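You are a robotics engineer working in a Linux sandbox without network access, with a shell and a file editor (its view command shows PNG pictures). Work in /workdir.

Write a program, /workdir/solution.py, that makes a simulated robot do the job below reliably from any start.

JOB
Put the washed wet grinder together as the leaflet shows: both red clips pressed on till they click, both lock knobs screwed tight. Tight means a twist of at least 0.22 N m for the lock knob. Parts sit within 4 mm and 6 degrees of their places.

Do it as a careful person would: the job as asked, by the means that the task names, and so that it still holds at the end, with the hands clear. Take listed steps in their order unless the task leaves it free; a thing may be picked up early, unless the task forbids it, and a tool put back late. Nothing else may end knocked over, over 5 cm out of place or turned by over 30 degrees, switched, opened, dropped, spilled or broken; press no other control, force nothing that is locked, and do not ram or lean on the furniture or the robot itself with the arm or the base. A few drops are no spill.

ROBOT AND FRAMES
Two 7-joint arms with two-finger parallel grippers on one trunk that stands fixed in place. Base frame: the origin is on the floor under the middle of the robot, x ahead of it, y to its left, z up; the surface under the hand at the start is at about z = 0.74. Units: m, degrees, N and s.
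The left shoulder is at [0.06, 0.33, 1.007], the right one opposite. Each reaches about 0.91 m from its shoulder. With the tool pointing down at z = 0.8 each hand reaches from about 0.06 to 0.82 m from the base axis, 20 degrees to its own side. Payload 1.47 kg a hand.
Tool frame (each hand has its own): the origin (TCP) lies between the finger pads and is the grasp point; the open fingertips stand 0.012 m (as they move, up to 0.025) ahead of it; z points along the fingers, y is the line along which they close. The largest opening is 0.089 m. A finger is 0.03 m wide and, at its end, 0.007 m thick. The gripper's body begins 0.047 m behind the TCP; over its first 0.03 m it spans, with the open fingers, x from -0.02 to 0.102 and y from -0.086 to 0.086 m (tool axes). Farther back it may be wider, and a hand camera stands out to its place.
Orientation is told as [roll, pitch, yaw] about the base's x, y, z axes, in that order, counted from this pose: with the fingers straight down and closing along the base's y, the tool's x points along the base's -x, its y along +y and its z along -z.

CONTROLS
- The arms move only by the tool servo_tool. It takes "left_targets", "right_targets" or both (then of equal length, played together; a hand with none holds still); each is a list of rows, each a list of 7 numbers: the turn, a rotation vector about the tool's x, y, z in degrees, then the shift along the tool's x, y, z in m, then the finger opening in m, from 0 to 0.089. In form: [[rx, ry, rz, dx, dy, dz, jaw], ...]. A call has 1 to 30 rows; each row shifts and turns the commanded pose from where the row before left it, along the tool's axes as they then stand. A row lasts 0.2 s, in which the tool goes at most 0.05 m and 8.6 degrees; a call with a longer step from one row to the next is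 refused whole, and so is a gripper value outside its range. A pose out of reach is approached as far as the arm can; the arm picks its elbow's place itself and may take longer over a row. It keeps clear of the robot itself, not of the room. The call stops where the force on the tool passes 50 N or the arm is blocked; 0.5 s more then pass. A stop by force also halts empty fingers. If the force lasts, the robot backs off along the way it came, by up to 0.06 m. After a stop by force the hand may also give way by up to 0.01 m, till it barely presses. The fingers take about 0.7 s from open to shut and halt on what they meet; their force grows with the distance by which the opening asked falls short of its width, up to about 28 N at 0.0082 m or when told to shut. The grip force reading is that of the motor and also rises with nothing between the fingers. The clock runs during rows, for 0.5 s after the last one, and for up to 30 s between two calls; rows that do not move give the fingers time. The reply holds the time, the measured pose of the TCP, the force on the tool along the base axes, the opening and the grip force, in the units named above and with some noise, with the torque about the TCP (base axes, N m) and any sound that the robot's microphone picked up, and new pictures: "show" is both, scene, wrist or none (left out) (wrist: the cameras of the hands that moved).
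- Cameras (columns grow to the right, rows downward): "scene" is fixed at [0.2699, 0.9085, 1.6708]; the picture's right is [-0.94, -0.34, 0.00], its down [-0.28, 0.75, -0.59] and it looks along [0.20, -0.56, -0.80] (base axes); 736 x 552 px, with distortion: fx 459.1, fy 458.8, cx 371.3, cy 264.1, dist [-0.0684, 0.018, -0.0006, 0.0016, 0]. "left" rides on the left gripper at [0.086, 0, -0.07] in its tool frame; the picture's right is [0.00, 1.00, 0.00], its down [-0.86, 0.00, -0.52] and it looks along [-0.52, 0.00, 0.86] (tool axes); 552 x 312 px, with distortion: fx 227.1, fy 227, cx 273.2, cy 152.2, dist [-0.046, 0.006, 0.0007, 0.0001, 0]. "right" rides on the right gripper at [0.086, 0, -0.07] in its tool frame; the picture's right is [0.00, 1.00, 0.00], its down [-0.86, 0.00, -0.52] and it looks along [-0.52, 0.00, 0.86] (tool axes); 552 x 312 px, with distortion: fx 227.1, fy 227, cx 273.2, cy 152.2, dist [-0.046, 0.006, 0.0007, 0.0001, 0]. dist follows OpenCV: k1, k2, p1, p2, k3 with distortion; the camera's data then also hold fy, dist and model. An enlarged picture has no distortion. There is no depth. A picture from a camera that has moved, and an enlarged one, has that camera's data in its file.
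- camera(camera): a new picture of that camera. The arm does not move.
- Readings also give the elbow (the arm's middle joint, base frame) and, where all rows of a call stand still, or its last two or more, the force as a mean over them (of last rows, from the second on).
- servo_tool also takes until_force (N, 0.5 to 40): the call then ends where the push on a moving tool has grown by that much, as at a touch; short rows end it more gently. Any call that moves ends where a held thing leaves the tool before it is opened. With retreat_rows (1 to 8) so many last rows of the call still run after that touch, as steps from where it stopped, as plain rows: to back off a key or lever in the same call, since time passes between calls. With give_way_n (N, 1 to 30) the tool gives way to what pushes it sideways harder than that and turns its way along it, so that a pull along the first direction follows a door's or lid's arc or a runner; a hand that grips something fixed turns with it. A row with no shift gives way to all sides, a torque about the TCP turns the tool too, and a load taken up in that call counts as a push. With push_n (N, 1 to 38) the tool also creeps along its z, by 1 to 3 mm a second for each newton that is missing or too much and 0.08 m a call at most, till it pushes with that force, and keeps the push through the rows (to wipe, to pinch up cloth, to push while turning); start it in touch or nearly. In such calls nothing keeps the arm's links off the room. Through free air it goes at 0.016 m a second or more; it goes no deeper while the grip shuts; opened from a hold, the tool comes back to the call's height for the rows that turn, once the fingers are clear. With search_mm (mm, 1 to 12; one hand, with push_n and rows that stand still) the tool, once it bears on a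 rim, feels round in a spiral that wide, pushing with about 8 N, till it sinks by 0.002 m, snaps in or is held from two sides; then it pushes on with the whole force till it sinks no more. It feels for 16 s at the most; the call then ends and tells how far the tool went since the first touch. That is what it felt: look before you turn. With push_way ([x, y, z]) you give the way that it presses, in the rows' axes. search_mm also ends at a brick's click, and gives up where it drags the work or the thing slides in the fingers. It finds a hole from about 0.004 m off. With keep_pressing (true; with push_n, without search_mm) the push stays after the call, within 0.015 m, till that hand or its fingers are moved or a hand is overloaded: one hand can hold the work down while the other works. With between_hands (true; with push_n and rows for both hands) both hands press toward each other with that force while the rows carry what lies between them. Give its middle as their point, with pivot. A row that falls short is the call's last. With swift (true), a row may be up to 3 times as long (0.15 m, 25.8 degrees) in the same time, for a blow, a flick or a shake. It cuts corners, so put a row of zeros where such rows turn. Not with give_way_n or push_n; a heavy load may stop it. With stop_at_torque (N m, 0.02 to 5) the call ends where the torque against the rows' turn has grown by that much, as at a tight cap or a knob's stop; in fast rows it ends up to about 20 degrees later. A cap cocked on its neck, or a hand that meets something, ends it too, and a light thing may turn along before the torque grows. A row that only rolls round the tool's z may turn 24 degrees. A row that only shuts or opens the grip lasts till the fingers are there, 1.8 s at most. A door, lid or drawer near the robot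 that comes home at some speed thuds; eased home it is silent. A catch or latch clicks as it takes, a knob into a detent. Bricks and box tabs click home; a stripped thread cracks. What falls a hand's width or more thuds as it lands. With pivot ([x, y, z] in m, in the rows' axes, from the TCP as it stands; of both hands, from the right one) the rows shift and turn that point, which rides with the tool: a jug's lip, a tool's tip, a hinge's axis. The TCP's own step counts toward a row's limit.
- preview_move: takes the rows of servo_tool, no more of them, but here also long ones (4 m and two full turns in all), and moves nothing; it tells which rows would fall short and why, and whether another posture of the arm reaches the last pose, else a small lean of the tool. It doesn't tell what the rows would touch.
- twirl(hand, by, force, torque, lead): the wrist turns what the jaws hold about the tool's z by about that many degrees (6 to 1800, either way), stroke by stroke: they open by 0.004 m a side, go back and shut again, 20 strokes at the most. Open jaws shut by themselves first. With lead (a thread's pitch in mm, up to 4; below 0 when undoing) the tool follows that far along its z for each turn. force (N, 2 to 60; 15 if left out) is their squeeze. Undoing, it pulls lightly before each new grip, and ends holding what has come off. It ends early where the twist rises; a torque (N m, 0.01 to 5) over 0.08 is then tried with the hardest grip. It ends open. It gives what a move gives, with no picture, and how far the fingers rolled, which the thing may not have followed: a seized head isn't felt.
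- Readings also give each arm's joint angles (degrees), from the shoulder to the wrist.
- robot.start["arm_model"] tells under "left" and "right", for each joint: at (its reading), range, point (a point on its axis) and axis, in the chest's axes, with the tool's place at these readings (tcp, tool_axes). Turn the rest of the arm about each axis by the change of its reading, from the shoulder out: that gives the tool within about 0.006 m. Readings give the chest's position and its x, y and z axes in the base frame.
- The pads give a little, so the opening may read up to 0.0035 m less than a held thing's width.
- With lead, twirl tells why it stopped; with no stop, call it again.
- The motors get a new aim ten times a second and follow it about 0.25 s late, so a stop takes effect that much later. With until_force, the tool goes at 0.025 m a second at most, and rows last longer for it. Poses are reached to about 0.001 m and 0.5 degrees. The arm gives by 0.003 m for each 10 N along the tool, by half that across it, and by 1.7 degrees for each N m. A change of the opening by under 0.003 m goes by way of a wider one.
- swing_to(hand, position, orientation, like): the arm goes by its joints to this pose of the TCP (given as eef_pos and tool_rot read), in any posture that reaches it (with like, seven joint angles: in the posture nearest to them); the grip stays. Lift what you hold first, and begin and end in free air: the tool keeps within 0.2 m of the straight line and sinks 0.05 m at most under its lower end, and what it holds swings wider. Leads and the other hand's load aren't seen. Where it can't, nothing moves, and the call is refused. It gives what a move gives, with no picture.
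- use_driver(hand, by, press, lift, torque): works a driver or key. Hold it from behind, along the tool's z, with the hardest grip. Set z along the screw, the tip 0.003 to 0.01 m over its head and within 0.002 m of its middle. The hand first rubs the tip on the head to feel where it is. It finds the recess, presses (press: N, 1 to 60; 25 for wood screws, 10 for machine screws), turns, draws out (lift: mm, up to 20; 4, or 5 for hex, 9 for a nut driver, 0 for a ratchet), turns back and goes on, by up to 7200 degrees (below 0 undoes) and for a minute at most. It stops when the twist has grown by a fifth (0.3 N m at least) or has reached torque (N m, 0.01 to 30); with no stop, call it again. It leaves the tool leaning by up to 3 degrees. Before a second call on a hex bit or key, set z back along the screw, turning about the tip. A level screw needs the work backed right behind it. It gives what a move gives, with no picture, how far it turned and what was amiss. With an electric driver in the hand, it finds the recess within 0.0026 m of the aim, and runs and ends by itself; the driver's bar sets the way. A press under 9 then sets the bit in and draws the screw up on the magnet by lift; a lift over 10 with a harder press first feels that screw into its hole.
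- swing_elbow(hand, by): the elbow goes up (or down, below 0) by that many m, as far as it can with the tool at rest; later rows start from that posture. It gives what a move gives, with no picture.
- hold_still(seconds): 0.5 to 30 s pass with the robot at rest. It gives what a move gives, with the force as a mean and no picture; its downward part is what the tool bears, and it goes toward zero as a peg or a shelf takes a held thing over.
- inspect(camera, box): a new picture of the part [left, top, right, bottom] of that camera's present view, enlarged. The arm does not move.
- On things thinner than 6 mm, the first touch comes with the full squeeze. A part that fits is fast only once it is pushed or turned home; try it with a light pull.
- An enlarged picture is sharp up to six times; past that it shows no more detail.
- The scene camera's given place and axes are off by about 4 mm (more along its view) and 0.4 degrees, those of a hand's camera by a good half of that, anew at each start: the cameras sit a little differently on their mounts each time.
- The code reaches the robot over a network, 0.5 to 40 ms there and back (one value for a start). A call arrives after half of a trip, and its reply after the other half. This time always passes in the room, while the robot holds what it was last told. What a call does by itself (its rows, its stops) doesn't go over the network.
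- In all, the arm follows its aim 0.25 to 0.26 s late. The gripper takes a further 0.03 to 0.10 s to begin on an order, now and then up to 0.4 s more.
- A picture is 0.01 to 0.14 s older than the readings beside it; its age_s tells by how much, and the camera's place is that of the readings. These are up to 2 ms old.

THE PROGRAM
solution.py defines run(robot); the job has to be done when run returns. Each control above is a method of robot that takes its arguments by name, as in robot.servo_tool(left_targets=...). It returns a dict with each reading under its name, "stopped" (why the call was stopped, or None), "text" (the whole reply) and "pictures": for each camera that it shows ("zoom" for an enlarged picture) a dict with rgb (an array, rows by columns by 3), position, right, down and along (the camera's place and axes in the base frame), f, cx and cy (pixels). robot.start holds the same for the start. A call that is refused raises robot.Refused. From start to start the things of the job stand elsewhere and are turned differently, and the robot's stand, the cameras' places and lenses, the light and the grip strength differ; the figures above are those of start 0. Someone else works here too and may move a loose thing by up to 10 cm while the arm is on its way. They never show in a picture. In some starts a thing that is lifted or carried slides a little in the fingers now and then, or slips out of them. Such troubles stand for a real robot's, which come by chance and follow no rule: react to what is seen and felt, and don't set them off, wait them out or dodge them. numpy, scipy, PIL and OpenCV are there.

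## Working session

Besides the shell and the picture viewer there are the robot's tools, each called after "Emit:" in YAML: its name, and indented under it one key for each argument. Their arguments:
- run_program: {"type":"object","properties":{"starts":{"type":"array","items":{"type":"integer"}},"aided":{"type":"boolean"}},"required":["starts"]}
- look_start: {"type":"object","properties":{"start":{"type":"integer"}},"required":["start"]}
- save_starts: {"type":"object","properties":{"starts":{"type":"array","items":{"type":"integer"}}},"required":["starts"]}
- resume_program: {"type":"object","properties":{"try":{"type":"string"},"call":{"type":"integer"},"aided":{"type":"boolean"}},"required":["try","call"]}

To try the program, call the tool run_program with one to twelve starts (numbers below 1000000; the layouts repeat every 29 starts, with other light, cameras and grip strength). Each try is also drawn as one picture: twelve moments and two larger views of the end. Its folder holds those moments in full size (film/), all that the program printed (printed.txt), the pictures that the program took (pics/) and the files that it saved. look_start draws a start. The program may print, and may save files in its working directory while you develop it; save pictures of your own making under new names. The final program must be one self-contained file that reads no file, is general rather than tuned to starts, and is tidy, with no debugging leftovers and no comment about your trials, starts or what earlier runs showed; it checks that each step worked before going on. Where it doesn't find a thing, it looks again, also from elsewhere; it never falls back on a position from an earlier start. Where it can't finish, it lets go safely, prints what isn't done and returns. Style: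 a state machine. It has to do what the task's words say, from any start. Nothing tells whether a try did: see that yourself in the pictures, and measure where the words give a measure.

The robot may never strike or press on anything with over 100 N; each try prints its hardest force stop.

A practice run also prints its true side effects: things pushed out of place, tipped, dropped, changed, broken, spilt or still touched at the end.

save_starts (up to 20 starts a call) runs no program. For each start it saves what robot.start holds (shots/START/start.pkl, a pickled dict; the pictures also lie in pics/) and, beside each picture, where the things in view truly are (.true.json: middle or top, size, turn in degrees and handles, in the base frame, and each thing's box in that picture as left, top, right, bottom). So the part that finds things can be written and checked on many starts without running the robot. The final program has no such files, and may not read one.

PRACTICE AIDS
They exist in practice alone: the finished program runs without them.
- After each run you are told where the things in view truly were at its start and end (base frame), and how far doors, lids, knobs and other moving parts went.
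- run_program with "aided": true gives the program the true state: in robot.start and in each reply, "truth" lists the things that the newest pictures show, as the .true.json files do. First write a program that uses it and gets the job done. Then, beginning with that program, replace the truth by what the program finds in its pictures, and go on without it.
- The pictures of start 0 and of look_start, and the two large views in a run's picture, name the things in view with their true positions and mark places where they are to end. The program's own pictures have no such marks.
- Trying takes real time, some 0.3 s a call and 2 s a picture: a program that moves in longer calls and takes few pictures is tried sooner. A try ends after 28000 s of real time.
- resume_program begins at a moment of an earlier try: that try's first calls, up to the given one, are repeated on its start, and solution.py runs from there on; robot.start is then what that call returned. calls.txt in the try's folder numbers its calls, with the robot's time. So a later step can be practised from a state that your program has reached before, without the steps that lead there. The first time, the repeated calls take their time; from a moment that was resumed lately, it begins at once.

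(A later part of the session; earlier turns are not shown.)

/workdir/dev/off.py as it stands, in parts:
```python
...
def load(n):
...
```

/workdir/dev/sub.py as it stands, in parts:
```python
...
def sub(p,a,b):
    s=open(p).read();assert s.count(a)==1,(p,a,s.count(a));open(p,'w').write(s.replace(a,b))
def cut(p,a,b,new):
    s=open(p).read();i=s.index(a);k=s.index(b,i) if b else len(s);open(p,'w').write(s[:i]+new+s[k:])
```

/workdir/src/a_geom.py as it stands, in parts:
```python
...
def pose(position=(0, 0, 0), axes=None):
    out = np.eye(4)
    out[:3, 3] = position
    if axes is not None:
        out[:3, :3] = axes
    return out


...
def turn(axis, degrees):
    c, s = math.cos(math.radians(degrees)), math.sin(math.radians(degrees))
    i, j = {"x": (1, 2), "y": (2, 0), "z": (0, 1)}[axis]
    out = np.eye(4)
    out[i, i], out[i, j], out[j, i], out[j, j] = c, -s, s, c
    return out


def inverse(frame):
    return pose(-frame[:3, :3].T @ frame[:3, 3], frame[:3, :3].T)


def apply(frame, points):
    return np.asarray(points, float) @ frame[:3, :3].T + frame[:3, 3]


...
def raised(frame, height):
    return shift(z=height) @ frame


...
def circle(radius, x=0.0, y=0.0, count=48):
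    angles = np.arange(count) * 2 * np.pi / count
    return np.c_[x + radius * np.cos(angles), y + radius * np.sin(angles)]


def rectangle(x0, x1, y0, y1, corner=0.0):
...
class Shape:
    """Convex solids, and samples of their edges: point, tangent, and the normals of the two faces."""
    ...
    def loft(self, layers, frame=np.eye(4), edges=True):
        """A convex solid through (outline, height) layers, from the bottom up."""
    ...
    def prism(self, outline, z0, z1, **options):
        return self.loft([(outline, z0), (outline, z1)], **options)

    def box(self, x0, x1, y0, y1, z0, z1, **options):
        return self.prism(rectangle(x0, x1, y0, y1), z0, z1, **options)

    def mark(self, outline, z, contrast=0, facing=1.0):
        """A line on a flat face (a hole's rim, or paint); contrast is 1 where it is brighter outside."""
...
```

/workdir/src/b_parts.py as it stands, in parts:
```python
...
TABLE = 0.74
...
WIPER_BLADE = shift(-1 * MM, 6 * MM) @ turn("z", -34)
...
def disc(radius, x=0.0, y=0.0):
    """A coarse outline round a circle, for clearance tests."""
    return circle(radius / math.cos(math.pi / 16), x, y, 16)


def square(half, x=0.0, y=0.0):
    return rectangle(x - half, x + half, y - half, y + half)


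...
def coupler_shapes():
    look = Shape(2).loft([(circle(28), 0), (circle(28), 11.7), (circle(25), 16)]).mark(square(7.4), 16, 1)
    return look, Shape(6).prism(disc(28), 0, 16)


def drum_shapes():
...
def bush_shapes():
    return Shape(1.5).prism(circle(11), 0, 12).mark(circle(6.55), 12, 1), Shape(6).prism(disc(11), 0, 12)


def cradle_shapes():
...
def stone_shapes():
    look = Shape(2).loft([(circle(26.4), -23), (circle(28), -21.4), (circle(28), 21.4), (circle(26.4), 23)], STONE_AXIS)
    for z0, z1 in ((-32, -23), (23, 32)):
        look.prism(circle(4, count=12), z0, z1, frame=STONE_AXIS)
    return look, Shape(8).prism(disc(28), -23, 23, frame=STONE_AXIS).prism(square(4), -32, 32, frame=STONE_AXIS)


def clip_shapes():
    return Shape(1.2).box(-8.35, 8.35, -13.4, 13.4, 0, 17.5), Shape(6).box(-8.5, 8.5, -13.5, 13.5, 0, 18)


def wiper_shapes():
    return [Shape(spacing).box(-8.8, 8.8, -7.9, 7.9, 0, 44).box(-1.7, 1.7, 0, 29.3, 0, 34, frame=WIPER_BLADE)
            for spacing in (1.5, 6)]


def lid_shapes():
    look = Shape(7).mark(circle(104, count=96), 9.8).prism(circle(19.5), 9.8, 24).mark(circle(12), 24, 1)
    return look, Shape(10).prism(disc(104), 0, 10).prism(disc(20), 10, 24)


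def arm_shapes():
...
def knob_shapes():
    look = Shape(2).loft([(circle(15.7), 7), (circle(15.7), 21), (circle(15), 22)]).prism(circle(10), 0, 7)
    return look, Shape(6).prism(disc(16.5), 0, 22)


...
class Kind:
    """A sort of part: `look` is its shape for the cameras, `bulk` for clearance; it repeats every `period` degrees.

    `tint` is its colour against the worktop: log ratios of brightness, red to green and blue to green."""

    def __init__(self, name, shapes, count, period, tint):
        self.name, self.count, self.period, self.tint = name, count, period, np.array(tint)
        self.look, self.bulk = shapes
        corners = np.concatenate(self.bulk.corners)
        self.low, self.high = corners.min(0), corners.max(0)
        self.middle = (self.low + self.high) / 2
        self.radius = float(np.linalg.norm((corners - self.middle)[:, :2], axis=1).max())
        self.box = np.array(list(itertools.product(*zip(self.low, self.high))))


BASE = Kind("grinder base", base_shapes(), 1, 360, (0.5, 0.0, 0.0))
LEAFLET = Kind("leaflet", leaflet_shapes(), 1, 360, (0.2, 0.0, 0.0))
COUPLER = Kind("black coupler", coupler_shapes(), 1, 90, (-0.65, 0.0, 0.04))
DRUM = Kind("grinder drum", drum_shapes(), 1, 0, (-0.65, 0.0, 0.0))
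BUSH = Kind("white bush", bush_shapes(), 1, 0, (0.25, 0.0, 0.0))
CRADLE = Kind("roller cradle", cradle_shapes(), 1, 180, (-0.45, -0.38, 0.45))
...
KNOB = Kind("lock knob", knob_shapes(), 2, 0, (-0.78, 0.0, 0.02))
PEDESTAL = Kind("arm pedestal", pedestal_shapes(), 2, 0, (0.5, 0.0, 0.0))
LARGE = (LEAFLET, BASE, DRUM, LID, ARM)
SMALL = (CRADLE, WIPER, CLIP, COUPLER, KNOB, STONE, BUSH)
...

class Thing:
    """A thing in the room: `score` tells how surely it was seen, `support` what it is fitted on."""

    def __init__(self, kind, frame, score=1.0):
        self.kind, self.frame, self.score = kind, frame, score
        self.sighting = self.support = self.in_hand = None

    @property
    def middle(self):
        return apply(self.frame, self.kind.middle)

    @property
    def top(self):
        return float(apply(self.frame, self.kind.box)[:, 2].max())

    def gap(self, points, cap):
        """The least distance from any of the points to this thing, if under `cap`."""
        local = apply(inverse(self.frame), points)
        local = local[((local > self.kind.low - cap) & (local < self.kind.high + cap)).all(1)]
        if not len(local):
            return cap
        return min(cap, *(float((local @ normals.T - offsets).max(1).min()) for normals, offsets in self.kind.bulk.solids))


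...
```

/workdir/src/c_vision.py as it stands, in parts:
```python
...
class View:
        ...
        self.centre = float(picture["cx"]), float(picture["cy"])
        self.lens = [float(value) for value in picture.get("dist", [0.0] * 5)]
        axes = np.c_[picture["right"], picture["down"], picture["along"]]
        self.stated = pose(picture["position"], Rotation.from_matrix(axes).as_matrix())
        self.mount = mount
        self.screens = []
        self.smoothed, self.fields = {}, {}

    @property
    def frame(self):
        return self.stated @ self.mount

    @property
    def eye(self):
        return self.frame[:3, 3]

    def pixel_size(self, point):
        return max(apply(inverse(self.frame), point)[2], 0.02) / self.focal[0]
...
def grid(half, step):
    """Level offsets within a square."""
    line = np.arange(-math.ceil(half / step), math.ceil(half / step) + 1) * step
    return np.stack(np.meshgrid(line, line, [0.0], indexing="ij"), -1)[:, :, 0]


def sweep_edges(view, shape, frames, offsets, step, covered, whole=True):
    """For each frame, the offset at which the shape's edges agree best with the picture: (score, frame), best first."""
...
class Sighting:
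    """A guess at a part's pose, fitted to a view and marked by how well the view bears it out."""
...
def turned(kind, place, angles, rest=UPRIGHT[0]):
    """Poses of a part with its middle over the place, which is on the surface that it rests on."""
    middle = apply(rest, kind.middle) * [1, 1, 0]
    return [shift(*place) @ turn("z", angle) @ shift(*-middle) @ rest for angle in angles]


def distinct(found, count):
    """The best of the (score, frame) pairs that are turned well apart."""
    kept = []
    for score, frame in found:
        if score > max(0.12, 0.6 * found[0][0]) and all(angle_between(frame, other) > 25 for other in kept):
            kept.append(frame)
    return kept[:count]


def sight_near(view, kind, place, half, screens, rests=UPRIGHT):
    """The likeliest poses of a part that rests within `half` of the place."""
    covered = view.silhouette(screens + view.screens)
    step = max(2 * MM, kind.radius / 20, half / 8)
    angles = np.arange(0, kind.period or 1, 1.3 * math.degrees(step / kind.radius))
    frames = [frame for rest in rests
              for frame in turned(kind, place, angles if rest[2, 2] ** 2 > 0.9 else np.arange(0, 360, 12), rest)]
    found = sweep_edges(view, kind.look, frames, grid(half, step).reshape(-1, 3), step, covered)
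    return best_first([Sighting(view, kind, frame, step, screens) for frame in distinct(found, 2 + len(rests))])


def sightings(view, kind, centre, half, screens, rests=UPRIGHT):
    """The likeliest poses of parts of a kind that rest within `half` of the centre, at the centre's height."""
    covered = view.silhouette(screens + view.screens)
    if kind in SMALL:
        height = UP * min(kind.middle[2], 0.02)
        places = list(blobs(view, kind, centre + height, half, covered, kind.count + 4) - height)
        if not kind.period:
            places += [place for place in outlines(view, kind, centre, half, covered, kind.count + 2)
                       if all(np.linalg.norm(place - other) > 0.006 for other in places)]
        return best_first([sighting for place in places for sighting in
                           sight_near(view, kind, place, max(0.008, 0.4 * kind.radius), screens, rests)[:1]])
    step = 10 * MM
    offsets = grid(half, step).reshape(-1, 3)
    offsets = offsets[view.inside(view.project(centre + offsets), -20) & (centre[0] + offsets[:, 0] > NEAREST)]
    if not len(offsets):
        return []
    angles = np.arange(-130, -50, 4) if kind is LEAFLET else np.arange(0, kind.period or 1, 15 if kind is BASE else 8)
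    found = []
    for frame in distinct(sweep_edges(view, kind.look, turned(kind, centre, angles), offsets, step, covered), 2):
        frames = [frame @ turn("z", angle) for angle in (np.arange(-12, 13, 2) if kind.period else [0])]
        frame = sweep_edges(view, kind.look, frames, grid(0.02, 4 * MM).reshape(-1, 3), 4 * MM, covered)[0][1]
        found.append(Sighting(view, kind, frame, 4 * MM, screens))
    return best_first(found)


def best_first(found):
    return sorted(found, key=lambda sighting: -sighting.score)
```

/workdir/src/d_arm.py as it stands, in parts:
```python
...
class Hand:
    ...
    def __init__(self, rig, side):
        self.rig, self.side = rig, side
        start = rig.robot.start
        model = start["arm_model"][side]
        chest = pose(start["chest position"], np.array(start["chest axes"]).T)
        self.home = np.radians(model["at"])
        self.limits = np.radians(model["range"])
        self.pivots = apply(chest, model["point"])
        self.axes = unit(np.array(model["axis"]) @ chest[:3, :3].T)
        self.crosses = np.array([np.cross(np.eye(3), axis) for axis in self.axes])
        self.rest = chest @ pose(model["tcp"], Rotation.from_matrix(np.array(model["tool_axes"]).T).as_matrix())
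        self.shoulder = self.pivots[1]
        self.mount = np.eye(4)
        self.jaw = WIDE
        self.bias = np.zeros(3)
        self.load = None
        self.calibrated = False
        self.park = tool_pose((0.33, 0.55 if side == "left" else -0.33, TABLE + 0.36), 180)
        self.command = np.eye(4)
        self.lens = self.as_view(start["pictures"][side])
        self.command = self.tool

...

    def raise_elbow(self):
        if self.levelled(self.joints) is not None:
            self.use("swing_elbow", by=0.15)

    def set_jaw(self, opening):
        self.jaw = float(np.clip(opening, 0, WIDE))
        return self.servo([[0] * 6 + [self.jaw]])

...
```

```bash
cd /workdir; cat dev/build.py dev/hook.py dev/off.py dev/sub.py dev/sum.sh dev/lg.sh dev/plan_test.py; ls dev; ls; ls runs 2>/dev/null | tail -30
```

```text
"""build.py [--aided] [--resume RUN IDX] [--stop EXPR] [--extra FILE]"""
import sys,glob,pickle,base64,zlib,os
a=sys.argv[1:]
src=''.join(open(f).read() for f in sorted(glob.glob('/workdir/src/[a-y]_*.py')))
if '--final' in a:
    open('/workdir/solution.py','w').write(src+open('/workdir/src/z_main.py').read());sys.exit()
lay={}
if '--aided' in a:
    if not os.path.exists('/workdir/dev/layouts.pkl'):
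        exec(open('/workdir/dev/off.py').read())
        pickle.dump({n:[(t.kind.name,t.frame.round(4).tolist()) for t in load(n)[1]] for n in range(15)},open('/workdir/dev/layouts.pkl','wb'))
    lay=pickle.load(open('/workdir/dev/layouts.pkl','rb'))
res=''
if '--resume' in a:
    run,idx=a[a.index('--resume')+1:][:2]
    ST,V=pickle.load(open(glob.glob(f'/workdir/runs/{run}/z.pkl')[0],'rb'));S=ST['list'][int(idx)]
    res=base64.b64encode(zlib.compress(pickle.dumps((ST['start'],S)))).decode();print('resume at call',S['n'],S['state'])
stop='lambda job,name:'+a[a.index('--stop')+1] if '--stop' in a else 'None'
extra=open(a[a.index('--extra')+1]).read() if '--extra' in a else ''
open('/workdir/solution.py','w').write(src+open('/workdir/dev/hook.py').read()+f'\nLAYOUTS={lay!r}\nRESUME={res!r}\nSTOP={stop}\n'+extra)


# ======================================================= DEV HOOK
import pickle, time, base64, zlib, traceback
KINDS={k.name:k for k in (BASE,LEAFLET,COUPLER,DRUM,BUSH,CRADLE,STONE,CLIP,WIPER,LID,ARM,KNOB,PEDESTAL)}
LOG=open('log.txt','w');N=[0];VIEWS=[];TRUTH=[];STATES={}
def log(*a): print(*a,file=LOG,flush=True)
def f3(v,k=1000): return '['+' '.join(f'{x*k:.1f}' for x in v)+']'
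def fp(F): return f3(F[:3,3]-[0,0,TABLE])+' h%.1f l%.1f'%(heading(F),lean(F))
def fd(F): return f3(F[:3,3])+f3(np.degrees(rotation_vector(F)),1)
def truth_frame(t):
    off={'grinder base':(0.045,0),'green wiper':(0.005,0.012),'lock arm':(0.0875,0),'leaflet':(0,0.0965)}.get(t['name'],(0,0))
    return shift(*t['centre'][:2],t['foot_top_z'][0])@turn('z',t['yaw'])@shift(-off[0],-off[1])
_call=Rig.call
def call(self,control,**a):
    N[0]+=1
    r=_call(self,control,**a)
    if r.get('truth'): TRUTH[:]=r['truth']+[t for t in TRUTH if not any(u['name']==t['name'] and np.linalg.norm(np.subtract(u['centre'],t['centre']))<(0.02 if KINDS.get(t['name'],BASE).count>1 else 9) for u in r['truth'])]
    side=a.get('hand') or ('left' if 'left_targets' in a else 'right' if 'right_targets' in a else None)
    if side:
        h=self.left if side=='left' else self.right
        opt={k:v for k,v in a.items() if not k.endswith('targets') and k!='hand'}
        n=len(a.get(side+'_targets',[]))
        snd=[l for l in r['text'].split('\n') if not l.startswith(('left_','right_','clock','chest')) and 'joints allow a turn' not in l]
        log(f"  {N[0]} t{r.get('clock',0):.0f} {control[:5]} {side[0]} n{n} {opt or ''} p{f3(h.tool[:3,3]-[0,0,TABLE])} F{f3(h.force,1)} T{f3(h.reading('wrist_torque'),100)} w{h.width*1000:.1f} g{h.reading('gripper_force'):.0f} Q{f3(h.reading('joint angles'),1)} {' | '.join(snd)[:400]}")
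    return r
Rig.call=call
_as_view=Hand.as_view
def as_view(self,pic):
    v=_as_view(self,pic)
    if N[0]:
        VIEWS.append(dict(n=N[0],side=self.side,pic={**{k:pic[k] for k in pic if k!='rgb'},'rgb':cv2.imencode('.png',pic['rgb'])[1]},mount=self.mount.copy(),width=self.width,truth=list(TRUTH)))
    return v
Hand.as_view=as_view
def snapshot(job,state):
    b=job.bench;mv=job.move;ix=lambda t:b.things.index(t) if t in b.things else None
    return dict(n=N[0],state=state.__name__,things=[(t.kind.name,dict(frame=t.frame,score=t.score,in_hand=t.in_hand),ix(t.support)) for t in b.things],places=b.places,
        hands=[dict(mount=h.mount.copy(),command=h.command,bias=h.bias,jaw=h.jaw,calibrated=h.calibrated,load=ix(h.load)) for h in job.rig.hands],
        seats=[(STEPS.index(s),[i for i,x in enumerate(s.seats) if x is seat][0]) for s,seat in job.open_seats],step=STEPS.index(job.step) if job.step else None,
        job={k:v for k,v in job.__dict__.items() if k not in('rig','bench','eyes','planner','open_seats','move','step','views')},sounds=list(job.rig.sounds),failed=[(h.side,f) for h,f in job.planner.failed],
        move=mv and dict(cost=mv.cost,hand=mv.hand.side,thing=ix(mv.thing),kind=mv.thing.kind.name,frame=mv.thing.frame,handle=mv.handle.__dict__,grip=mv.grip,opening=mv.opening,target=mv.target,origin=mv.origin),
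        reply={k:v for k,v in job.rig.reply.items() if k not in('pictures','truth','arm_model')})
def restore(job,S):
    b=job.bench;b.things=[]
    for name,d,_ in S['things']:
        t=Thing(KINDS[name],None);t.__dict__.update(d);b.things.append(t)
    for t,(_,_,i) in zip(b.things,S['things']): t.support=None if i is None else b.things[i]
    b.places=S['places'];H={'left':job.rig.left,'right':job.rig.right}
    for h,d in zip(job.rig.hands,S['hands']):
        h.mount[:]=d['mount'];h.bias=d['bias'];h.command=d['command'];h.jaw=d['jaw'];h.calibrated=d['calibrated'];h.load=None if d['load'] is None else b.things[d['load']]
    job.open_seats=[(STEPS[i],STEPS[i].seats[k]) for i,k in S['seats']];job.step=None if S['step'] is None else STEPS[S['step']];job.__dict__.update(S['job'])
    job.rig.sounds=S['sounds'];job.planner.failed=[(H[s],f) for s,f in S['failed']]
    m=S['move']
    if m:
        hd=Handle.__new__(Handle);hd.__dict__.update(m['handle'])
        job.move=Move(m['cost'],H[m['hand']],Thing(KINDS[m['kind']],m['frame']) if m['thing'] is None else b.things[m['thing']],hd,m['grip'],m['opening'],m['target']);job.move.origin=m['origin']
    job.rig.reply={**job.rig.reply,**S['reply']};N[0]=S['n']
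    return getattr(job,S['state'])
def wrap_log(cls,name,after):
    if not hasattr(cls,name): return
    f=getattr(cls,name)
    def g(self,*a,**k):
        t0=time.process_time();r=f(self,*a,**k)
        try: log(f' {name} {time.process_time()-t0:.1f}s',after(self,r,*a))
        except Exception as e: log(' logfail',name,e)
        return r
    setattr(cls,name,g)
def vs_truth(thing):
    T=[t for t in TRUTH if t['name']==thing.kind.name]
    if not T: return ''
    t=min(T,key=lambda t:np.linalg.norm(t['centre']-thing.middle))
    return f"true {fp(truth_frame(t))} tilt{t['tilt']}"
RATE=[];LASTIN={}
_quality=Match.quality
def quality(self):
    q=_quality(self);RATE.append(q);return q
Match.quality=quality
def R2(n=12):
    r=np.round(RATE[-n:],2);RATE.clear();return r
def things_log(b):
    return ''.join(f"\n    {t.kind.name} {t.score:.2f} {fp(t.frame)} {vs_truth(t)}" for t in b.things if t.kind is not PEDESTAL and not t.support)+f" missing {[k.name for k in b.missing()]}"
wrap_log(Eyes,'calibrate',lambda e,r,h:f"{h.calibrated} {R2()} mount {fd(h.mount)} base {fp(e.bench.one(BASE).frame)} {vs_truth(e.bench.one(BASE))}")
wrap_log(Eyes,'refit',lambda e,r:things_log(e.bench))
wrap_log(Eyes,'scan',lambda e,r,h:(R2(),[k.name for k in e.bench.missing()])[1])
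wrap_log(Eyes,'sight_closely',lambda e,r,h,k,f,s:(R2(),r and f"{k.name} {r.score:.2f} q{r.quality:.2f} m{r.misfit:.1f} s{r.share:.2f} {fp(r.frame)} {vs_truth(Thing(k,r.frame))}")[1])
def _grip(e,r,h,t):
    LASTIN[0]=t.in_hand;return f"{fp(t.frame)} {vs_truth(t)}"
wrap_log(Eyes,'measure_grip',_grip)
def _slide(e,r,h):
    t=h.load;old=h.tool@LASTIN.get(0,t.in_hand);new=h.tool@t.in_hand;LASTIN[0]=t.in_hand
    return f"{R2(7)} slide {fd(inverse(old)@new)} at {fp(new)} {vs_truth(Thing(t.kind,new))}"
wrap_log(Eyes,'measure_slide',_slide)
wrap_log(Eyes,'measure_support',lambda e,r,h,s,v:f"{R2(4)} {fp(r)} {vs_truth(s)}")
wrap_log(Eyes,'measure_fitted',lambda e,r,h,t:f"{R2(1)} {r is not None and fp(r)} {vs_truth(t)}")
def aided_survey(job):
    b=job.bench
    b.things+=[Thing(KINDS[n],np.array(F)) for n,F in LAYOUTS[min(LAYOUTS,key=lambda k:layout_gap(job,k))]]
    return job.calibrate
def layout_gap(job,k):
    return sum(min([np.linalg.norm(np.array(F)[:2,3]-truth_frame(t)[:2,3]) for n,F in LAYOUTS[k] if n==t['name']]+[1]) for t in job.rig.robot.start['truth'] if t['name'] in KINDS)
def run(robot):
    if RESUME:
        start,S=pickle.loads(zlib.decompress(base64.b64decode(RESUME)))
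        class Proxy:
            def __getattr__(s,k): return start if k=='start' else getattr(robot,k)
        job=Job(Proxy());state=restore(job,S)
    else:
        start={**robot.start,'pictures':{s:{**robot.start['pictures'][s],'rgb':np.zeros(robot.start['pictures'][s]['rgb'].shape,np.uint8)} for s in('left','right','scene')}}
        job=Job(robot);state=job.survey
    STATES['start']=start;t00=time.time()
    def logged(state):
        def inner():
            try: return state()
            except Setback as e: log('!! SETBACK',e);raise
            except Exception: log('!! ERROR',traceback.format_exc());raise
        inner.__name__=state.__name__;return inner
    try:
        while state:
            name=state.__name__;STATES.setdefault('list',[]).append(snapshot(job,state))
            if STOP and STOP(job,name): break
            t0=time.process_time();log(f'== {name} #{len(STATES["list"])-1} n{N[0]} real {time.time()-t00:.0f} cpu {t0:.0f}')
            state=aided_survey(job) if name=='survey' and LAYOUTS else job.attempt(logged(state))
            mv=job.move
            if name=='choose' and mv: log(f" PLAN {time.process_time()-t0:.0f}s {mv.thing.kind.name} {mv.hand.side} cost {mv.cost:.1f} pitch {180-lean(mv.grip):.0f} {'RELAY' if job.seat is None else ''} from {fp(mv.thing.frame)} to {fp(mv.target)}")
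            if name in('insert','ease') and mv and mv.hand.load: log(f" shortfall {job.shortfall*1000:.1f}")
            if name=='release': log(f" left at {fp(mv.thing.frame)} off {fd(inverse(mv.target)@mv.thing.frame)}")
            if name=='search': log(things_log(job.bench))
    except Exception:
        log(traceback.format_exc());print(traceback.format_exc()[-600:])
    print('open seats',len(job.open_seats),'calls',N[0],'real',round(time.time()-t00),'cpu',round(time.process_time()))
    pickle.dump((STATES,VIEWS),open('z.pkl','wb'))
import sys,glob,pickle,time; sys.path.insert(0,'/workdir/dev')
for f in sorted(glob.glob('/workdir/src/[a-y]_*.py')): exec(compile(open(f).read(),f,'exec'))
from mont import mont
np.set_printoptions(suppress=True,linewidth=200)
class Fake:
    def __init__(s,n): s.start=pickle.load(open(f'/workdir/shots/{n}/start.pkl','rb'))
KINDS={k.name:k for k in (BASE,LEAFLET,COUPLER,DRUM,BUSH,CRADLE,STONE,CLIP,WIPER,LID,ARM,KNOB)}
def truth_frame(t):
    off={'grinder base':(0.047,0),'green wiper':(0.005,0.012),'lock arm':(0.0875,0),'leaflet':(0,0.0965)}.get(t['name'],(0,0))
    return shift(*t['centre'][:2],TABLE)@turn('z',t['yaw'])@shift(-off[0],-off[1])
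def load(n):
    d=glob.glob(f'/workdir/runs/01[123]_start{n}/z.pkl')[0]
    S,T,log=pickle.load(open(d,'rb'))
    mounts={'left':np.eye(4),'right':np.eye(4)};V=[]
    for tag,side,pic,tool,w in S:
        v=View(pic,mounts[side]);v.tool=tool;v.screens=[(finger_shape(w,1.2),tool)];v.tag=tag;v.side=side;V.append(v)
    things=[Thing(KINDS[t['name']],truth_frame(t)) for t in T]
    if n==9: things=[t for t in things if not(t.kind is CRADLE and t.frame[0,3]>0.28)]
    return V,things,log
def draw(v,items,scale=1,screens=(),gamma=0.8):
    im=cv2.resize(v.rgb,None,fx=scale,fy=scale,interpolation=cv2.INTER_CUBIC)
    im=np.clip((im/255.)**gamma*255,0,255).astype(np.uint8)
    for shape,frame in items:
        m=Match(v,shape,frame,screens)
        for p in m.pixels: cv2.circle(im,tuple(np.round(((p+0.5)*scale-0.5)*16).astype(int).tolist()),10,(0,255,0),-1,cv2.LINE_AA,4)
    return im
def load_cal(n):
    V,things,log=load(n);M=pickle.load(open('/workdir/dev/mounts.pkl','rb'))[n]
    for v in V:
        if v.side=='left': v.mount[:]=M[0]
        elif n not in (9,10,12): v.mount[:]=M[1]
    return [v for v in V if v.tag=='survey'],things
def run_data(run):
    ST,V=pickle.load(open(glob.glob(f'/workdir/runs/{run}/z.pkl')[0],'rb'));out={}
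    for d in V:
        pic=dict(d['pic']);pic['rgb']=cv2.imdecode(pic['rgb'],1);v=View(pic,d['mount']);v.tool=v.stated@inverse(CAMERA);v.screens=[(finger_shape(d['width'],1.2),v.tool)];v.truth=d['truth'];v.side=d['side'];v.grip=d['width'];out[d['n']]=v
    return ST,out
def things_of(S):
    out=[]
    for name,d,*_ in S['things']:
        t=Thing({**KINDS,'arm pedestal':PEDESTAL}[name],None);t.__dict__.update(d);out.append(t)
    for t,e in zip(out,S['things']):
        if len(e)>2 and e[2] is not None: t.support=out[e[2]]
    return out
def save(ims,name='a',cols=2):
    h=max(i.shape[0] for i in ims);w=max(i.shape[1] for i in ims)
    ims=[cv2.copyMakeBorder(i,0,h-i.shape[0],0,w-i.shape[1],0) for i in ims]
    while len(ims)%cols: ims.append(np.zeros_like(ims[0]))
    cv2.imwrite(f'/workdir/pics/{name}.png',np.vstack([np.hstack(ims[i:i+cols]) for i in range(0,len(ims),cols)])[...,::-1])
def job_at(run,idx):
    import io,os
    ST,V=pickle.load(open(glob.glob(f'/workdir/runs/{run}/z.pkl')[0],'rb'))
    class R: start=ST['start']
    job=Job(R());src=open('/workdir/dev/hook.py').read();a=src.index('def restore');b=src.index('def wrap_log')
    g=dict(globals());g['KINDS']={**KINDS,'arm pedestal':PEDESTAL};g['N']=[0];exec(src[a:b],g);g['restore'](job,ST['list'][idx]);return job
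A,B,C,D,E,F,G,H=[__import__('glob').glob(f'/workdir/src/{k}_*.py')[0] for k in 'abcdefgh']
def sub(p,a,b):
    s=open(p).read();assert s.count(a)==1,(p,a,s.count(a));open(p,'w').write(s.replace(a,b))
def cut(p,a,b,new):
    s=open(p).read();i=s.index(a);k=s.index(b,i) if b else len(s);open(p,'w').write(s[:i]+new+s[k:])
#!/bin/bash
# sum.sh run : one block per part
grep -E "PLAN|SETBACK|ERROR|Error|measure_|shortfall|left at|heard|twirl|calibrate .*s " /workdir/runs/$1/log.txt | sed -e 's/ T\[[^]]*\]//' -e 's/ Q\[[^]]*\]//' -e 's/ [0-9.]*s / /' -e 's/measure_//' -e 's/ l0.0 tilt/ t/' -e 's/ l0.0//g' | cut -c1-${W:-170}
#!/bin/bash
# lg.sh run [from] [to] : compact log
sed -e 's/\(left\|right\) joints allow a turn about the tool.s z of: \[[^]]*\]//' -e 's/the force on the tool changed by as much as was asked.*/FORCE/' -e "${T:-s/ T\[[^]]*\]//}" -e "${Q:-s/ Q\[[^]]*\]//}" /workdir/runs/$1/log.txt | sed -n "${2:-1},${3:-\$}p" | cut -c1-${W:-220}
exec(open('/workdir/dev/off.py').read())
for n in map(int,sys.argv[1].split(',')):
    V,things,log=load(n);rig=Rig(Fake(n));bench=Bench(rig);bench.things+=things;pl=Planner(bench)
    P=np.array([t.middle[:2] for t in things]);bench.note_places()
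    out=[];T0=time.time();H={rig.left:0,rig.right:1.5}
    for step in STEPS:
        seats=list(step.seats)
        while seats:
            t0=time.time()
            sup=bench.one(step.support).frame
            if step.kind is CRADLE: sup=pose(sup[:3,3],bench.one(BASE).frame[:3,:3])
            targets=[f for s in seats for f in alike(step.kind,sup@s)]
            L=bench.loose(step.kind);txt=''
            mv=cheapest(pl.fitting(H,th,step,targets) for th in L)
            if mv is None or mv.cost>8:
                r=cheapest(pl.relay(H,th,step,targets) for th in L)
                if r and (mv is None or r.cost<mv.cost):
                    th=r.thing;th.frame=r.target;txt=f'RELAY({r.hand.side[0]},{r.cost:.1f},h{HANDLES[th.kind].index(r.handle)},p{180-lean(r.grip):.0f},{th.middle[:2].round(2)})';mv=pl.fitting(H,th,step,targets)
            th=mv.thing if mv else L[0]
            if mv is None: out.append(f'{step.kind.name.split()[1]} FAIL');th.frame=targets[0]
            else:
                th.frame=mv.target;out.append(f'{step.kind.name.split()[1]} {txt}{mv.hand.side[0]} {mv.cost:.1f}'+(f' p{180-lean(mv.grip):.0f}' if lean(mv.grip)<179 else ''))
            th.support=bench.one(step.support);seats.pop(int(np.argmin([distance(sup@s,th.frame) for s in seats])))
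    print(n,round(time.time()-T0),'s:',' | '.join(out),flush=True)
ba0.py
build.py
cal0_left.npy
cal0_right.npy
collect.py
det.py
detsum.py
dims.py
dims2.py
gaps.py
hook.py
layouts.pkl
lg.sh
lib0.py
mont.py
mount0.pkl
mounts.pkl
off.py
plan_test.py
sub.py
sum.sh
why.py
dev
pics
runs
shots
solution.py
src
src_old1
src_old2
start0
013_start9
014_start2
014_start7
015_start2
016_start10
016_start2
016_start4
016_start7
017_start4
018_start4
019_start4
020_start2
021_start0
021_start14
021_start8
021_start9
022_start0
022_start14
023_start1
023_start10
023_start11
023_start12
023_start2
023_start3
023_start4
023_start5
023_start6
023_start7
023_start8
023_start9
```

```bash
cd /workdir; cp -r src src_old3; for s in 2 3 4 5 6 7 8 11; do echo "== $s"; grep -E "calibrate .*True" runs/023_start$s/log.txt | head -1 | grep -o "base [^t]*"; grep -A12 "PLAN.*green wiper" runs/023_start$s/log.txt >/dev/null; grep -E "measure_support" runs/023_start$s/log.txt | sed -n '5,14p' | grep -o " h[-0-9.]* l[0-9.]* true" | tr '\n' ' '; echo; done; grep -h twirl runs/023_start2/log.txt | cut -c1-600 | sed 's/ Q\[[^]]*\]//' | head -4
```

```text
== 2
base [500.1 178.6 0.2] h-90.1 l0.0 
 h90.2 l0.1 true  h90.2 l0.2 true  h90.4 l0.1 true  h90.1 l0.3 true  h90.2 l0.2 true  h90.5 l0.7 true  h90.2 l1.5 true  h-90.1 l0.1 true  h-90.1 l0.0 true  h-90.1 l0.1 true 
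== 3
base [550.8 229.3 1.2] h-90.1 l0.0 
 h89.9 l0.2 true  h90.6 l0.3 true  h90.8 l0.2 true  h90.6 l0.3 true  h90.9 l0.2 true  h90.7 l0.3 true  h90.5 l0.2 true  h-90.1 l0.1 true  h-90.1 l0.0 true  h-90.1 l0.1 true 
== 4
base [500.9 180.2 0.4] h-90.0 l0.0 
 h90.3 l0.0 true  h90.1 l0.1 true  h91.0 l0.1 true  h90.9 l0.1 true  h91.3 l0.8 true  h91.1 l0.3 true  h-90.0 l0.0 true  h-90.1 l0.0 true  h-90.0 l0.1 true  h-90.1 l0.0 true 
== 5
base [500.7 180.8 0.1] h-90.0 l0.0 
 h90.3 l0.1 true  h90.2 l0.2 true  h90.4 l0.2 true  h90.3 l0.5 true  h90.5 l0.0 true  h89.8 l0.1 true  h-90.0 l0.1 true  h-90.1 l0.0 true  h-90.0 l0.1 true  h-90.1 l0.0 true 
== 6
base [549.3 229.3 0.5] h-90.0 l0.0 
 h90.0 l0.1 true  h90.3 l0.1 true  h90.8 l0.1 true  h90.3 l0.1 true  h90.4 l0.1 true  h90.7 l0.1 true  h92.1 l0.1 true  h91.6 l0.1 true  h91.3 l0.4 true  h90.8 l0.4 true 
== 7
base [449.2 280.7 -0.1] h-90.1 l0.0 
 h90.3 l0.1 true  h89.5 l0.2 true  h89.2 l0.2 true  h89.1 l0.2 true  h89.4 l0.2 true  h89.9 l0.2 true  h89.6 l0.2 true  h89.9 l0.1 true  h-90.1 l0.1 true  h-90.1 l0.0 true 
== 8
base [599.1 280.6 -0.1] h-90.0 l0.0 
 h90.1 l0.1 true  h90.4 l0.2 true  h90.8 l0.1 true  h90.0 l0.2 true  h88.8 l0.2 true  h88.7 l0.9 true  h88.4 l0.5 true  h-90.0 l0.1 true  h-90.1 l0.0 true  h-90.0 l0.0 true 
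== 11
base [499.5 230.3 0.4] h-90.0 l0.0 
 h90.3 l0.1 true  h90.1 l0.1 true  h90.1 l0.2 true  h89.7 l0.2 true  h89.9 l0.0 true  h90.1 l0.1 true  h90.0 l0.3 true  h-90.0 l0.1 true  h-90.0 l0.0 true  h-90.0 l0.1 true 
  647 t942 twirl r n0 {'by': 1800, 'force': 15, 'torque': 0.31, 'lead': 1.25} p[467.3 7.3 269.4] F[-0.1 -0.5 0.4] T[2.0 -2.0 1.0] w47.6 g0 fingers rolled: 940.0 | strokes: 6
  648 t1002 twirl r n0 {'by': 1800, 'force': 15, 'torque': 0.31, 'lead': 1.25} p[467.4 6.9 266.3] F[-0.1 0.3 -0.2] T[1.0 -1.0 3.0] w47.6 g0 fingers rolled: 900.0 | strokes: 6
  649 t1038 twirl r n0 {'by': 1800, 'force': 15, 'torque': 0.31, 'lead': 1.25} p[467.5 7.2 265.0] F[0.3 -0.3 0.1] T[0.0 0.0 2.0] w45.7 g0 fingers rolled: 323.0 | strokes: 4 | stopped: the twist at the wrist rose to the torque asked for
  690 t1141 twirl r n0 {'by': 1800, 'force': 15, 'torque': 0.31, 'lead': 1.25} p[533.8 7.4 269.9] F[-0.1 0.3 0.5] T[-1.0 2.0 -1.0] w47.8 g0 fingers rolled: 940.0 | strokes: 6
```

```bash
cd /workdir; cat > /tmp/e1.py <<'EOF'
exec(open('/workdir/dev/sub.py').read())
# ---- parts
sub(B,'''    look = Shape(2).loft([(circle(28), 0), (circle(28), 11.7), (circle(25), 16)]).mark(square(7.4), 16, 1)
    return look, Shape(6).prism(disc(28), 0, 16)''','''    look = Shape(2).loft([(circle(28), 0), (circle(28), 11.7), (circle(25), 16)])
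    return look.mark(square(7.4), 16, 1).mark(square(7.4), 0, facing=-1), Shape(6).prism(disc(28), 0, 16)''')
sub(B,'''    return Shape(1.2).box(-8.35, 8.35, -13.4, 13.4, 0, 17.5), Shape(6).box(-8.5, 8.5, -13.5, 13.5, 0, 18)''',
'''    look = Shape(1.2).box(-8.35, 8.35, -13.4, 13.4, 0, 17.5).mark(rectangle(-5.95, 5.95, -10.9, 10.9), 0, facing=-1)
    return look, Shape(6).box(-8.5, 8.5, -13.5, 13.5, 0, 18)''')
sub(B,'''    return [Shape(spacing).box(-8.8, 8.8, -7.9, 7.9, 0, 44).box(-1.7, 1.7, 0, 29.3, 0, 34, frame=WIPER_BLADE)
            for spacing in (1.5, 6)]''','''    look, bulk = (Shape(spacing).box(-8.8, 8.8, -7.9, 7.9, 0, 44).box(-1.7, 1.7, 0, 29.3, 0, 34, frame=WIPER_BLADE)
                  for spacing in (1.5, 6))
    return look.mark(square(3.9), 0, facing=-1), bulk''')
sub(B,'''    return look, Shape(6).prism(disc(16.5), 0, 22)''','''    return look.mark(circle(4, count=16), 0, facing=-1), Shape(6).prism(disc(16.5), 0, 22)''')
sub(B,'''    `tint` is its colour against the worktop: log ratios of brightness, red to green and blue to green."""

    def __init__(self, name, shapes, count, period, tint):''','''    `tint` is its colour against the worktop: log ratios of brightness, red to green and blue to green.
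    `falls` are the ways (tilt, roll) in which it may come to lie if it is dropped."""

    def __init__(self, name, shapes, count, period, tint, falls=()):''')
sub(B,'''        self.box = np.array(list(itertools.product(*zip(self.low, self.high))))
''','''        self.box = np.array(list(itertools.product(*zip(self.low, self.high))))
        self.rests = [np.eye(4)] + [self.resting(tilt, roll) for tilt, roll in falls]

    def resting(self, tilt, roll):
        """Its pose on a surface when it is rolled about its own z, then tilted about y."""
        frame = turn("y", tilt) @ turn("z", roll)
        return raised(frame, -apply(frame, np.concatenate(self.look.corners))[:, 2].min())
''')
cut(B,'COUPLER = Kind(','PEDESTAL = Kind(','''COUPLER = Kind("black coupler", coupler_shapes(), 1, 90, (-0.65, 0.0, 0.04), [(90, 0), (180, 0)])
DRUM = Kind("grinder drum", drum_shapes(), 1, 0, (-0.65, 0.0, 0.0))
BUSH = Kind("white bush", bush_shapes(), 1, 0, (0.25, 0.0, 0.0), [(90, 0)])
CRADLE = Kind("roller cradle", cradle_shapes(), 1, 180, (-0.45, -0.38, 0.45))
STONE = Kind("roller stone", stone_shapes(), 2, 180, (-0.4, 0.0, 0.02), [(68.1, 0)])
CLIP = Kind("red clip", clip_shapes(), 2, 180, (-0.4, 0.92, 0.0), [(90, 0), (90, 90), (180, 0)])
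WIPER = Kind("green wiper", wiper_shapes(), 2, 360, (-0.55, -0.45, -0.27),
             [(90, 90), (90, 180), (90, -135.7), (90, 12.1), (180, 0)])
LID = Kind("drum lid", lid_shapes(), 1, 0, (-0.2, 0.0, 0.0))
ARM = Kind("lock arm", arm_shapes(), 1, 360, (0.45, 0.0, -0.03))
KNOB = Kind("lock knob", knob_shapes(), 2, 0, (-0.78, 0.0, 0.02), [(90, 0), (50.8, 0), (180, 0)])
''')
sub(B,'LARGE = (LEAFLET, BASE, DRUM, LID, ARM)','LARGE = (BASE, DRUM, LID, ARM)')
cut(B,'''class Thing:''','''    @property
    def middle''','''class Thing:
    """A thing in the room: `score` tells how surely it was seen; a fitted part has a `seat` on its `support`.

    It is `upset` if it may have fallen over since it was last looked at from all sides."""

    def __init__(self, kind, frame, score=1.0):
        self.kind, self.frame, self.score, self.upset = kind, frame, score, False
        self.sighting = self.support = self.seat = self.in_hand = None

''')
# ---- vision
sub(C,'''    frames = [frame for rest in rests
              for frame in turned(kind, place, angles if rest[2, 2] ** 2 > 0.9 else np.arange(0, 360, 12), rest)]
    found = sweep_edges(view, kind.look, frames, grid(half, step).reshape(-1, 3), step, covered)
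    return best_first([Sighting(view, kind, frame, step, screens) for frame in distinct(found, 2 + len(rests))])''',
'''    frames = [frame for rest in rests
              for frame in turned(kind, place, angles if rest[2, 2] ** 2 > 0.9 else np.arange(0, 360, 10), rest)]
    found = sweep_edges(view, kind.look, frames, grid(half, step).reshape(-1, 3), step, covered)
    return best_first([Sighting(view, kind, frame, step, screens) for frame in distinct(found, 2 + len(rests))])''')
sub(C,'''def distinct(found, count):''','''def reversed_about(frame, point):
    """The pose turned half round the upright through one of its points."""
    pivot = pose(apply(frame, point))
    return pivot @ turn("z", 180) @ inverse(pivot) @ frame


def distinct(found, count):''')
sub(C,'''        return best_first([sighting for place in places for sighting in
                           sight_near(view, kind, place, max(0.008, 0.4 * kind.radius), screens, rests)[:1]])''',
'''        near = max(0.008 if len(rests) == 1 else 0.016, 0.4 * kind.radius)
        return best_first([sighting for place in places
                           for sighting in sight_near(view, kind, place, near, screens, rests)[:1]])''')
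# ---- arm
sub(D,'''(0.33, 0.55 if side == "left" else -0.33, TABLE + 0.36), 180)''','''(0.33, 0.55, TABLE + 0.36) if side == "left" else (0.33, -0.38, TABLE + 0.4), 180)''')
cut(D,'''    def raise_elbow(self):''','''    def set_jaw''','')
EOF
python3 /tmp/e1.py; grep -n "raise_elbow" src/*; grep -h "swing_elbow\|swing " runs/023_start9/log.txt | cut -c1-260 | tail -5
```

```text
src/e_bench.py:129:        hand.raise_elbow()
src/e_bench.py:133:            hand.raise_elbow()
src/g_eyes.py:51:            hand.raise_elbow()
  477 t805 swing l n0 {'by': 0.15} p[168.1 201.2 254.5] F[0.6 0.5 0.6] T[0.0 2.0 0.0] w89.1 g0 Q[-116.6 68.8 172.1 158.0 -7.5 90.5 -120.3] left hand out of reach, approached as far as the arm can: row 1
  478 t807 swing l n0 {'by': 0.15} p[168.1 201.2 254.5] F[-0.4 -0.4 -0.5] T[3.0 1.0 0.0] w89.1 g0 Q[-116.6 68.8 172.1 158.0 -7.5 90.5 -120.3] left hand out of reach, approached as far as the arm can: row 1
  479 t809 swing l n0 {'by': 0.15} p[168.1 201.2 254.5] F[1.4 0.1 0.3] T[2.0 0.0 0.0] w89.1 g0 Q[-116.6 68.8 172.1 158.0 -7.5 90.5 -120.3] left hand out of reach, approached as far as the arm can: row 1
  489 t851 swing l n0 {'by': 0.15} p[168.1 201.2 254.5] F[-0.2 0.1 -0.2] T[1.0 -1.0 -2.0] w40.0 g0 Q[-116.6 68.8 172.1 158.0 -7.5 90.5 -120.2] left hand out of reach, approached as far as the arm can: row 1
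  490 t853 swing l n0 {'by': 0.15} p[168.1 201.2 254.5] F[-0.1 0.0 -0.3] T[0.0 -2.0 2.0] w40.0 g0 Q[-116.6 68.8 172.1 158.0 -7.5 90.5 -120.2] left hand out of reach, approached as far as the arm can: row 1
```

```bash
cd /workdir; for s in 9 10; do echo == $s; grep -nE "PLAN|^== |SETBACK| l n" runs/023_start$s/log.txt | awk '/PLAN.*drum/{f=1} f' | sed -e 's/ F\[[^]]*\]//' -e 's/ T\[[^]]*\]//' | cut -c1-190 | awk '/== roll_down/{g=1} g' | head -24; done; python3 -c "
import pickle;s=pickle.load(open('shots/0/start.pkl','rb'));print(s['arm_model']['left']['range'])"
```

```text
== 9
299:== roll_down #22 n268 real 898 cpu 135
300:  269 t403 servo l n30  p[503.2 173.5 208.8] w5.8 g27 Q[-68.3 -29.7 77.3 125.5 41.3 59.6 32.3] 
301:  270 t405 servo l n4  p[514.2 163.1 191.4] w5.8 g27 Q[-81.6 -31.1 91.1 117.8 36.9 64.4 37.1] 
302:  271 t406 servo l n4  p[517.7 159.0 184.6] w5.8 g28 Q[-86.4 -33.3 95.6 114.2 35.9 67.3 38.4] 
303:== release #23 n271 real 918 cpu 135
304:  272 t408 servo l n1  p[517.8 158.9 183.6] w14.0 g0 Q[-86.5 -33.5 95.8 114.1 35.9 67.3 38.4] 
305:  273 t411 servo l n10 {'until_force': 10} p[516.9 158.6 227.5] w14.0 g0 Q[-83.6 -31.6 90.8 110.1 32.6 72.9 40.4] 
306:  274 t412 servo l n4  p[517.2 157.8 258.0] w14.0 g0 Q[-82.8 -30.5 88.5 106.4 30.7 77.1 41.6] 
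308:== verify #24 n274 real 925 cpu 135
309:  275 t413 servo l n1  p[517.1 157.7 257.7] w14.0 g0 Q[-82.8 -30.5 88.6 106.4 30.7 77.1 41.6] 
311:== choose #25 n276 real 927 cpu 135
312:!! SETBACK the white bush wasn't found
313:== recover #26 n276 real 927 cpu 135
314:== search #27 n276 real 927 cpu 135
315:  277 t414 swing l n0 {'by': 0.15} p[518.4 158.0 258.0] w14.0 g0 Q[-101.2 -6.8 119.2 107.5 5.6 70.3 60.3] left hand out of reach, approached as far as the arm can: row 1
316:  278 t416 servo l n6  p[503.0 324.7 291.5] w14.0 g0 Q[-108.0 17.4 116.7 113.3 -16.4 75.5 43.4] 
317:  279 t417 swing l n0 {'by': 0.15} p[503.1 324.7 291.5] w14.0 g0 Q[-117.3 13.2 123.7 113.5 -11.8 74.5 39.7] left hand out of reach, approached as far as the arm can: row 1
318:  280 t419 servo l n8  p[329.2 549.7 360.9] w14.0 g0 Q[-139.4 50.3 132.4 115.8 -35.5 101.2 -1.8] 
337:  300 t441 servo l n7  p[350.0 435.0 339.0] w14.0 g0 Q[-126.9 55.6 137.9 125.5 -34.5 100.2 -19.8] 
338:  301 t442 swing l n0 {'by': 0.15} p[350.2 434.9 338.8] w14.0 g0 Q[-167.4 36.8 157.4 128.1 -13.7 86.8 -44.1] left hand out of reach, approached as far as the arm can: row 1
339:  302 t446 servo l n13  p[252.5 233.8 281.4] w14.0 g0 Q[-119.3 60.2 159.0 148.6 -18.1 89.9 -83.7] 
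340:  303 t447 swing l n0 {'by': 0.15} p[252.2 233.7 282.2] w14.0 g0 Q[-136.7 56.2 169.2 149.2 -8.9 86.5 -95.7] left hand out of reach, approached as far as the arm can: row 1
341:  304 t449 servo l n8  p[168.3 201.4 255.1] w14.0 g0 Q[-103.1 71.5 164.7 157.6 -14.7 92.9 -109.7] 
342:  305 t450 swing l n0 {'by': 0.15} p[168.7 201.1 255.2] w14.0 g0 Q[-109.7 69.8 168.2 157.8 -11.2 91.5 -114.9] left hand out of reach, approached as far as the arm can: row 1
== 10
202:== roll_down #22 n184 real 631 cpu 72
203:  185 t265 servo l n30  p[501.5 173.2 210.7] w5.7 g24 Q[-64.8 -25.9 75.4 126.4 37.4 56.7 35.4] 
204:  186 t267 servo l n4  p[511.9 162.1 192.9] w5.7 g25 Q[-79.9 -26.7 91.7 119.0 32.1 61.2 40.9] 
205:  187 t268 servo l n4  p[516.4 158.6 185.7] w5.7 g24 Q[-86.4 -29.2 97.7 114.9 31.7 64.8 41.8] 
206:== release #23 n187 real 648 cpu 72
207:  188 t270 servo l n1  p[516.4 158.7 185.1] w14.2 g0 Q[-86.4 -29.4 97.7 114.9 31.6 64.8 41.8] 
208:  189 t273 servo l n10 {'until_force': 10} p[517.2 157.7 230.8] w14.2 g0 Q[-83.3 -27.5 92.6 110.3 28.3 70.9 43.7] 
209:  190 t274 servo l n4  p[517.0 158.1 261.1] w14.2 g0 Q[-81.9 -26.4 89.9 106.8 26.5 75.1 44.7] 
211:== verify #24 n190 real 656 cpu 72
212:  191 t275 servo l n1  p[516.7 158.5 260.9] w14.2 g0 Q[-81.9 -26.4 89.8 106.8 26.5 75.1 44.7] 
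214:== choose #25 n192 real 659 cpu 72
215: PLAN 7s white bush right cost 5.9 pitch 12  from [267.4 365.8 -0.0] h8.3 l0.0 to [449.5 229.3 113.9] h-30.0 l0.0
216:== approach #26 n192 real 674 cpu 79
217:  193 t283 swing l n0 {'by': 0.15} p[517.1 158.9 260.8] w14.2 g0 Q[-91.2 -8.0 108.5 107.9 7.2 70.0 59.2] left hand out of reach, approached as far as the arm can: row 1
218:  194 t285 servo l n5  p[514.8 266.0 281.4] w14.2 g0 Q[-95.5 12.1 109.5 111.6 -12.7 72.8 52.9] 
219:  195 t286 swing l n0 {'by': 0.15} p[514.9 265.4 281.0] w14.2 g0 Q[-128.1 4.7 138.1 111.9 -4.1 71.7 46.1] left hand out of reach, approached as far as the arm can: row 1
220:  196 t289 servo l n10  p[330.9 549.0 359.3] w14.2 g0 Q[-145.6 45.3 133.6 116.7 -31.1 97.0 -6.3] 
221:  197 t290 swing l n0 {'by': 0.15} p[331.1 548.8 358.8] w14.2 g0 Q[-169.3 32.3 144.4 118.1 -18.1 89.3 -20.1] left hand out of reach, approached as far as the arm can: row 1
229:== take #27 n204 real 705 cpu 80
234:== lift #28 n208 real 712 cpu 80
236:== carry #29 n209 real 715 cpu 80
240:== align #30 n214 real 728 cpu 81
245:== insert #31 n219 real 736 cpu 81
252:== settle #32 n224 real 753 cpu 81
[[-175.0, 175.0], [-116.0, 118.0], [-175.0, 175.0], [-3.0, 181.0], [-175.0, 175.0], [-95.0, 178.0], [-175.0, 175.0]]
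```

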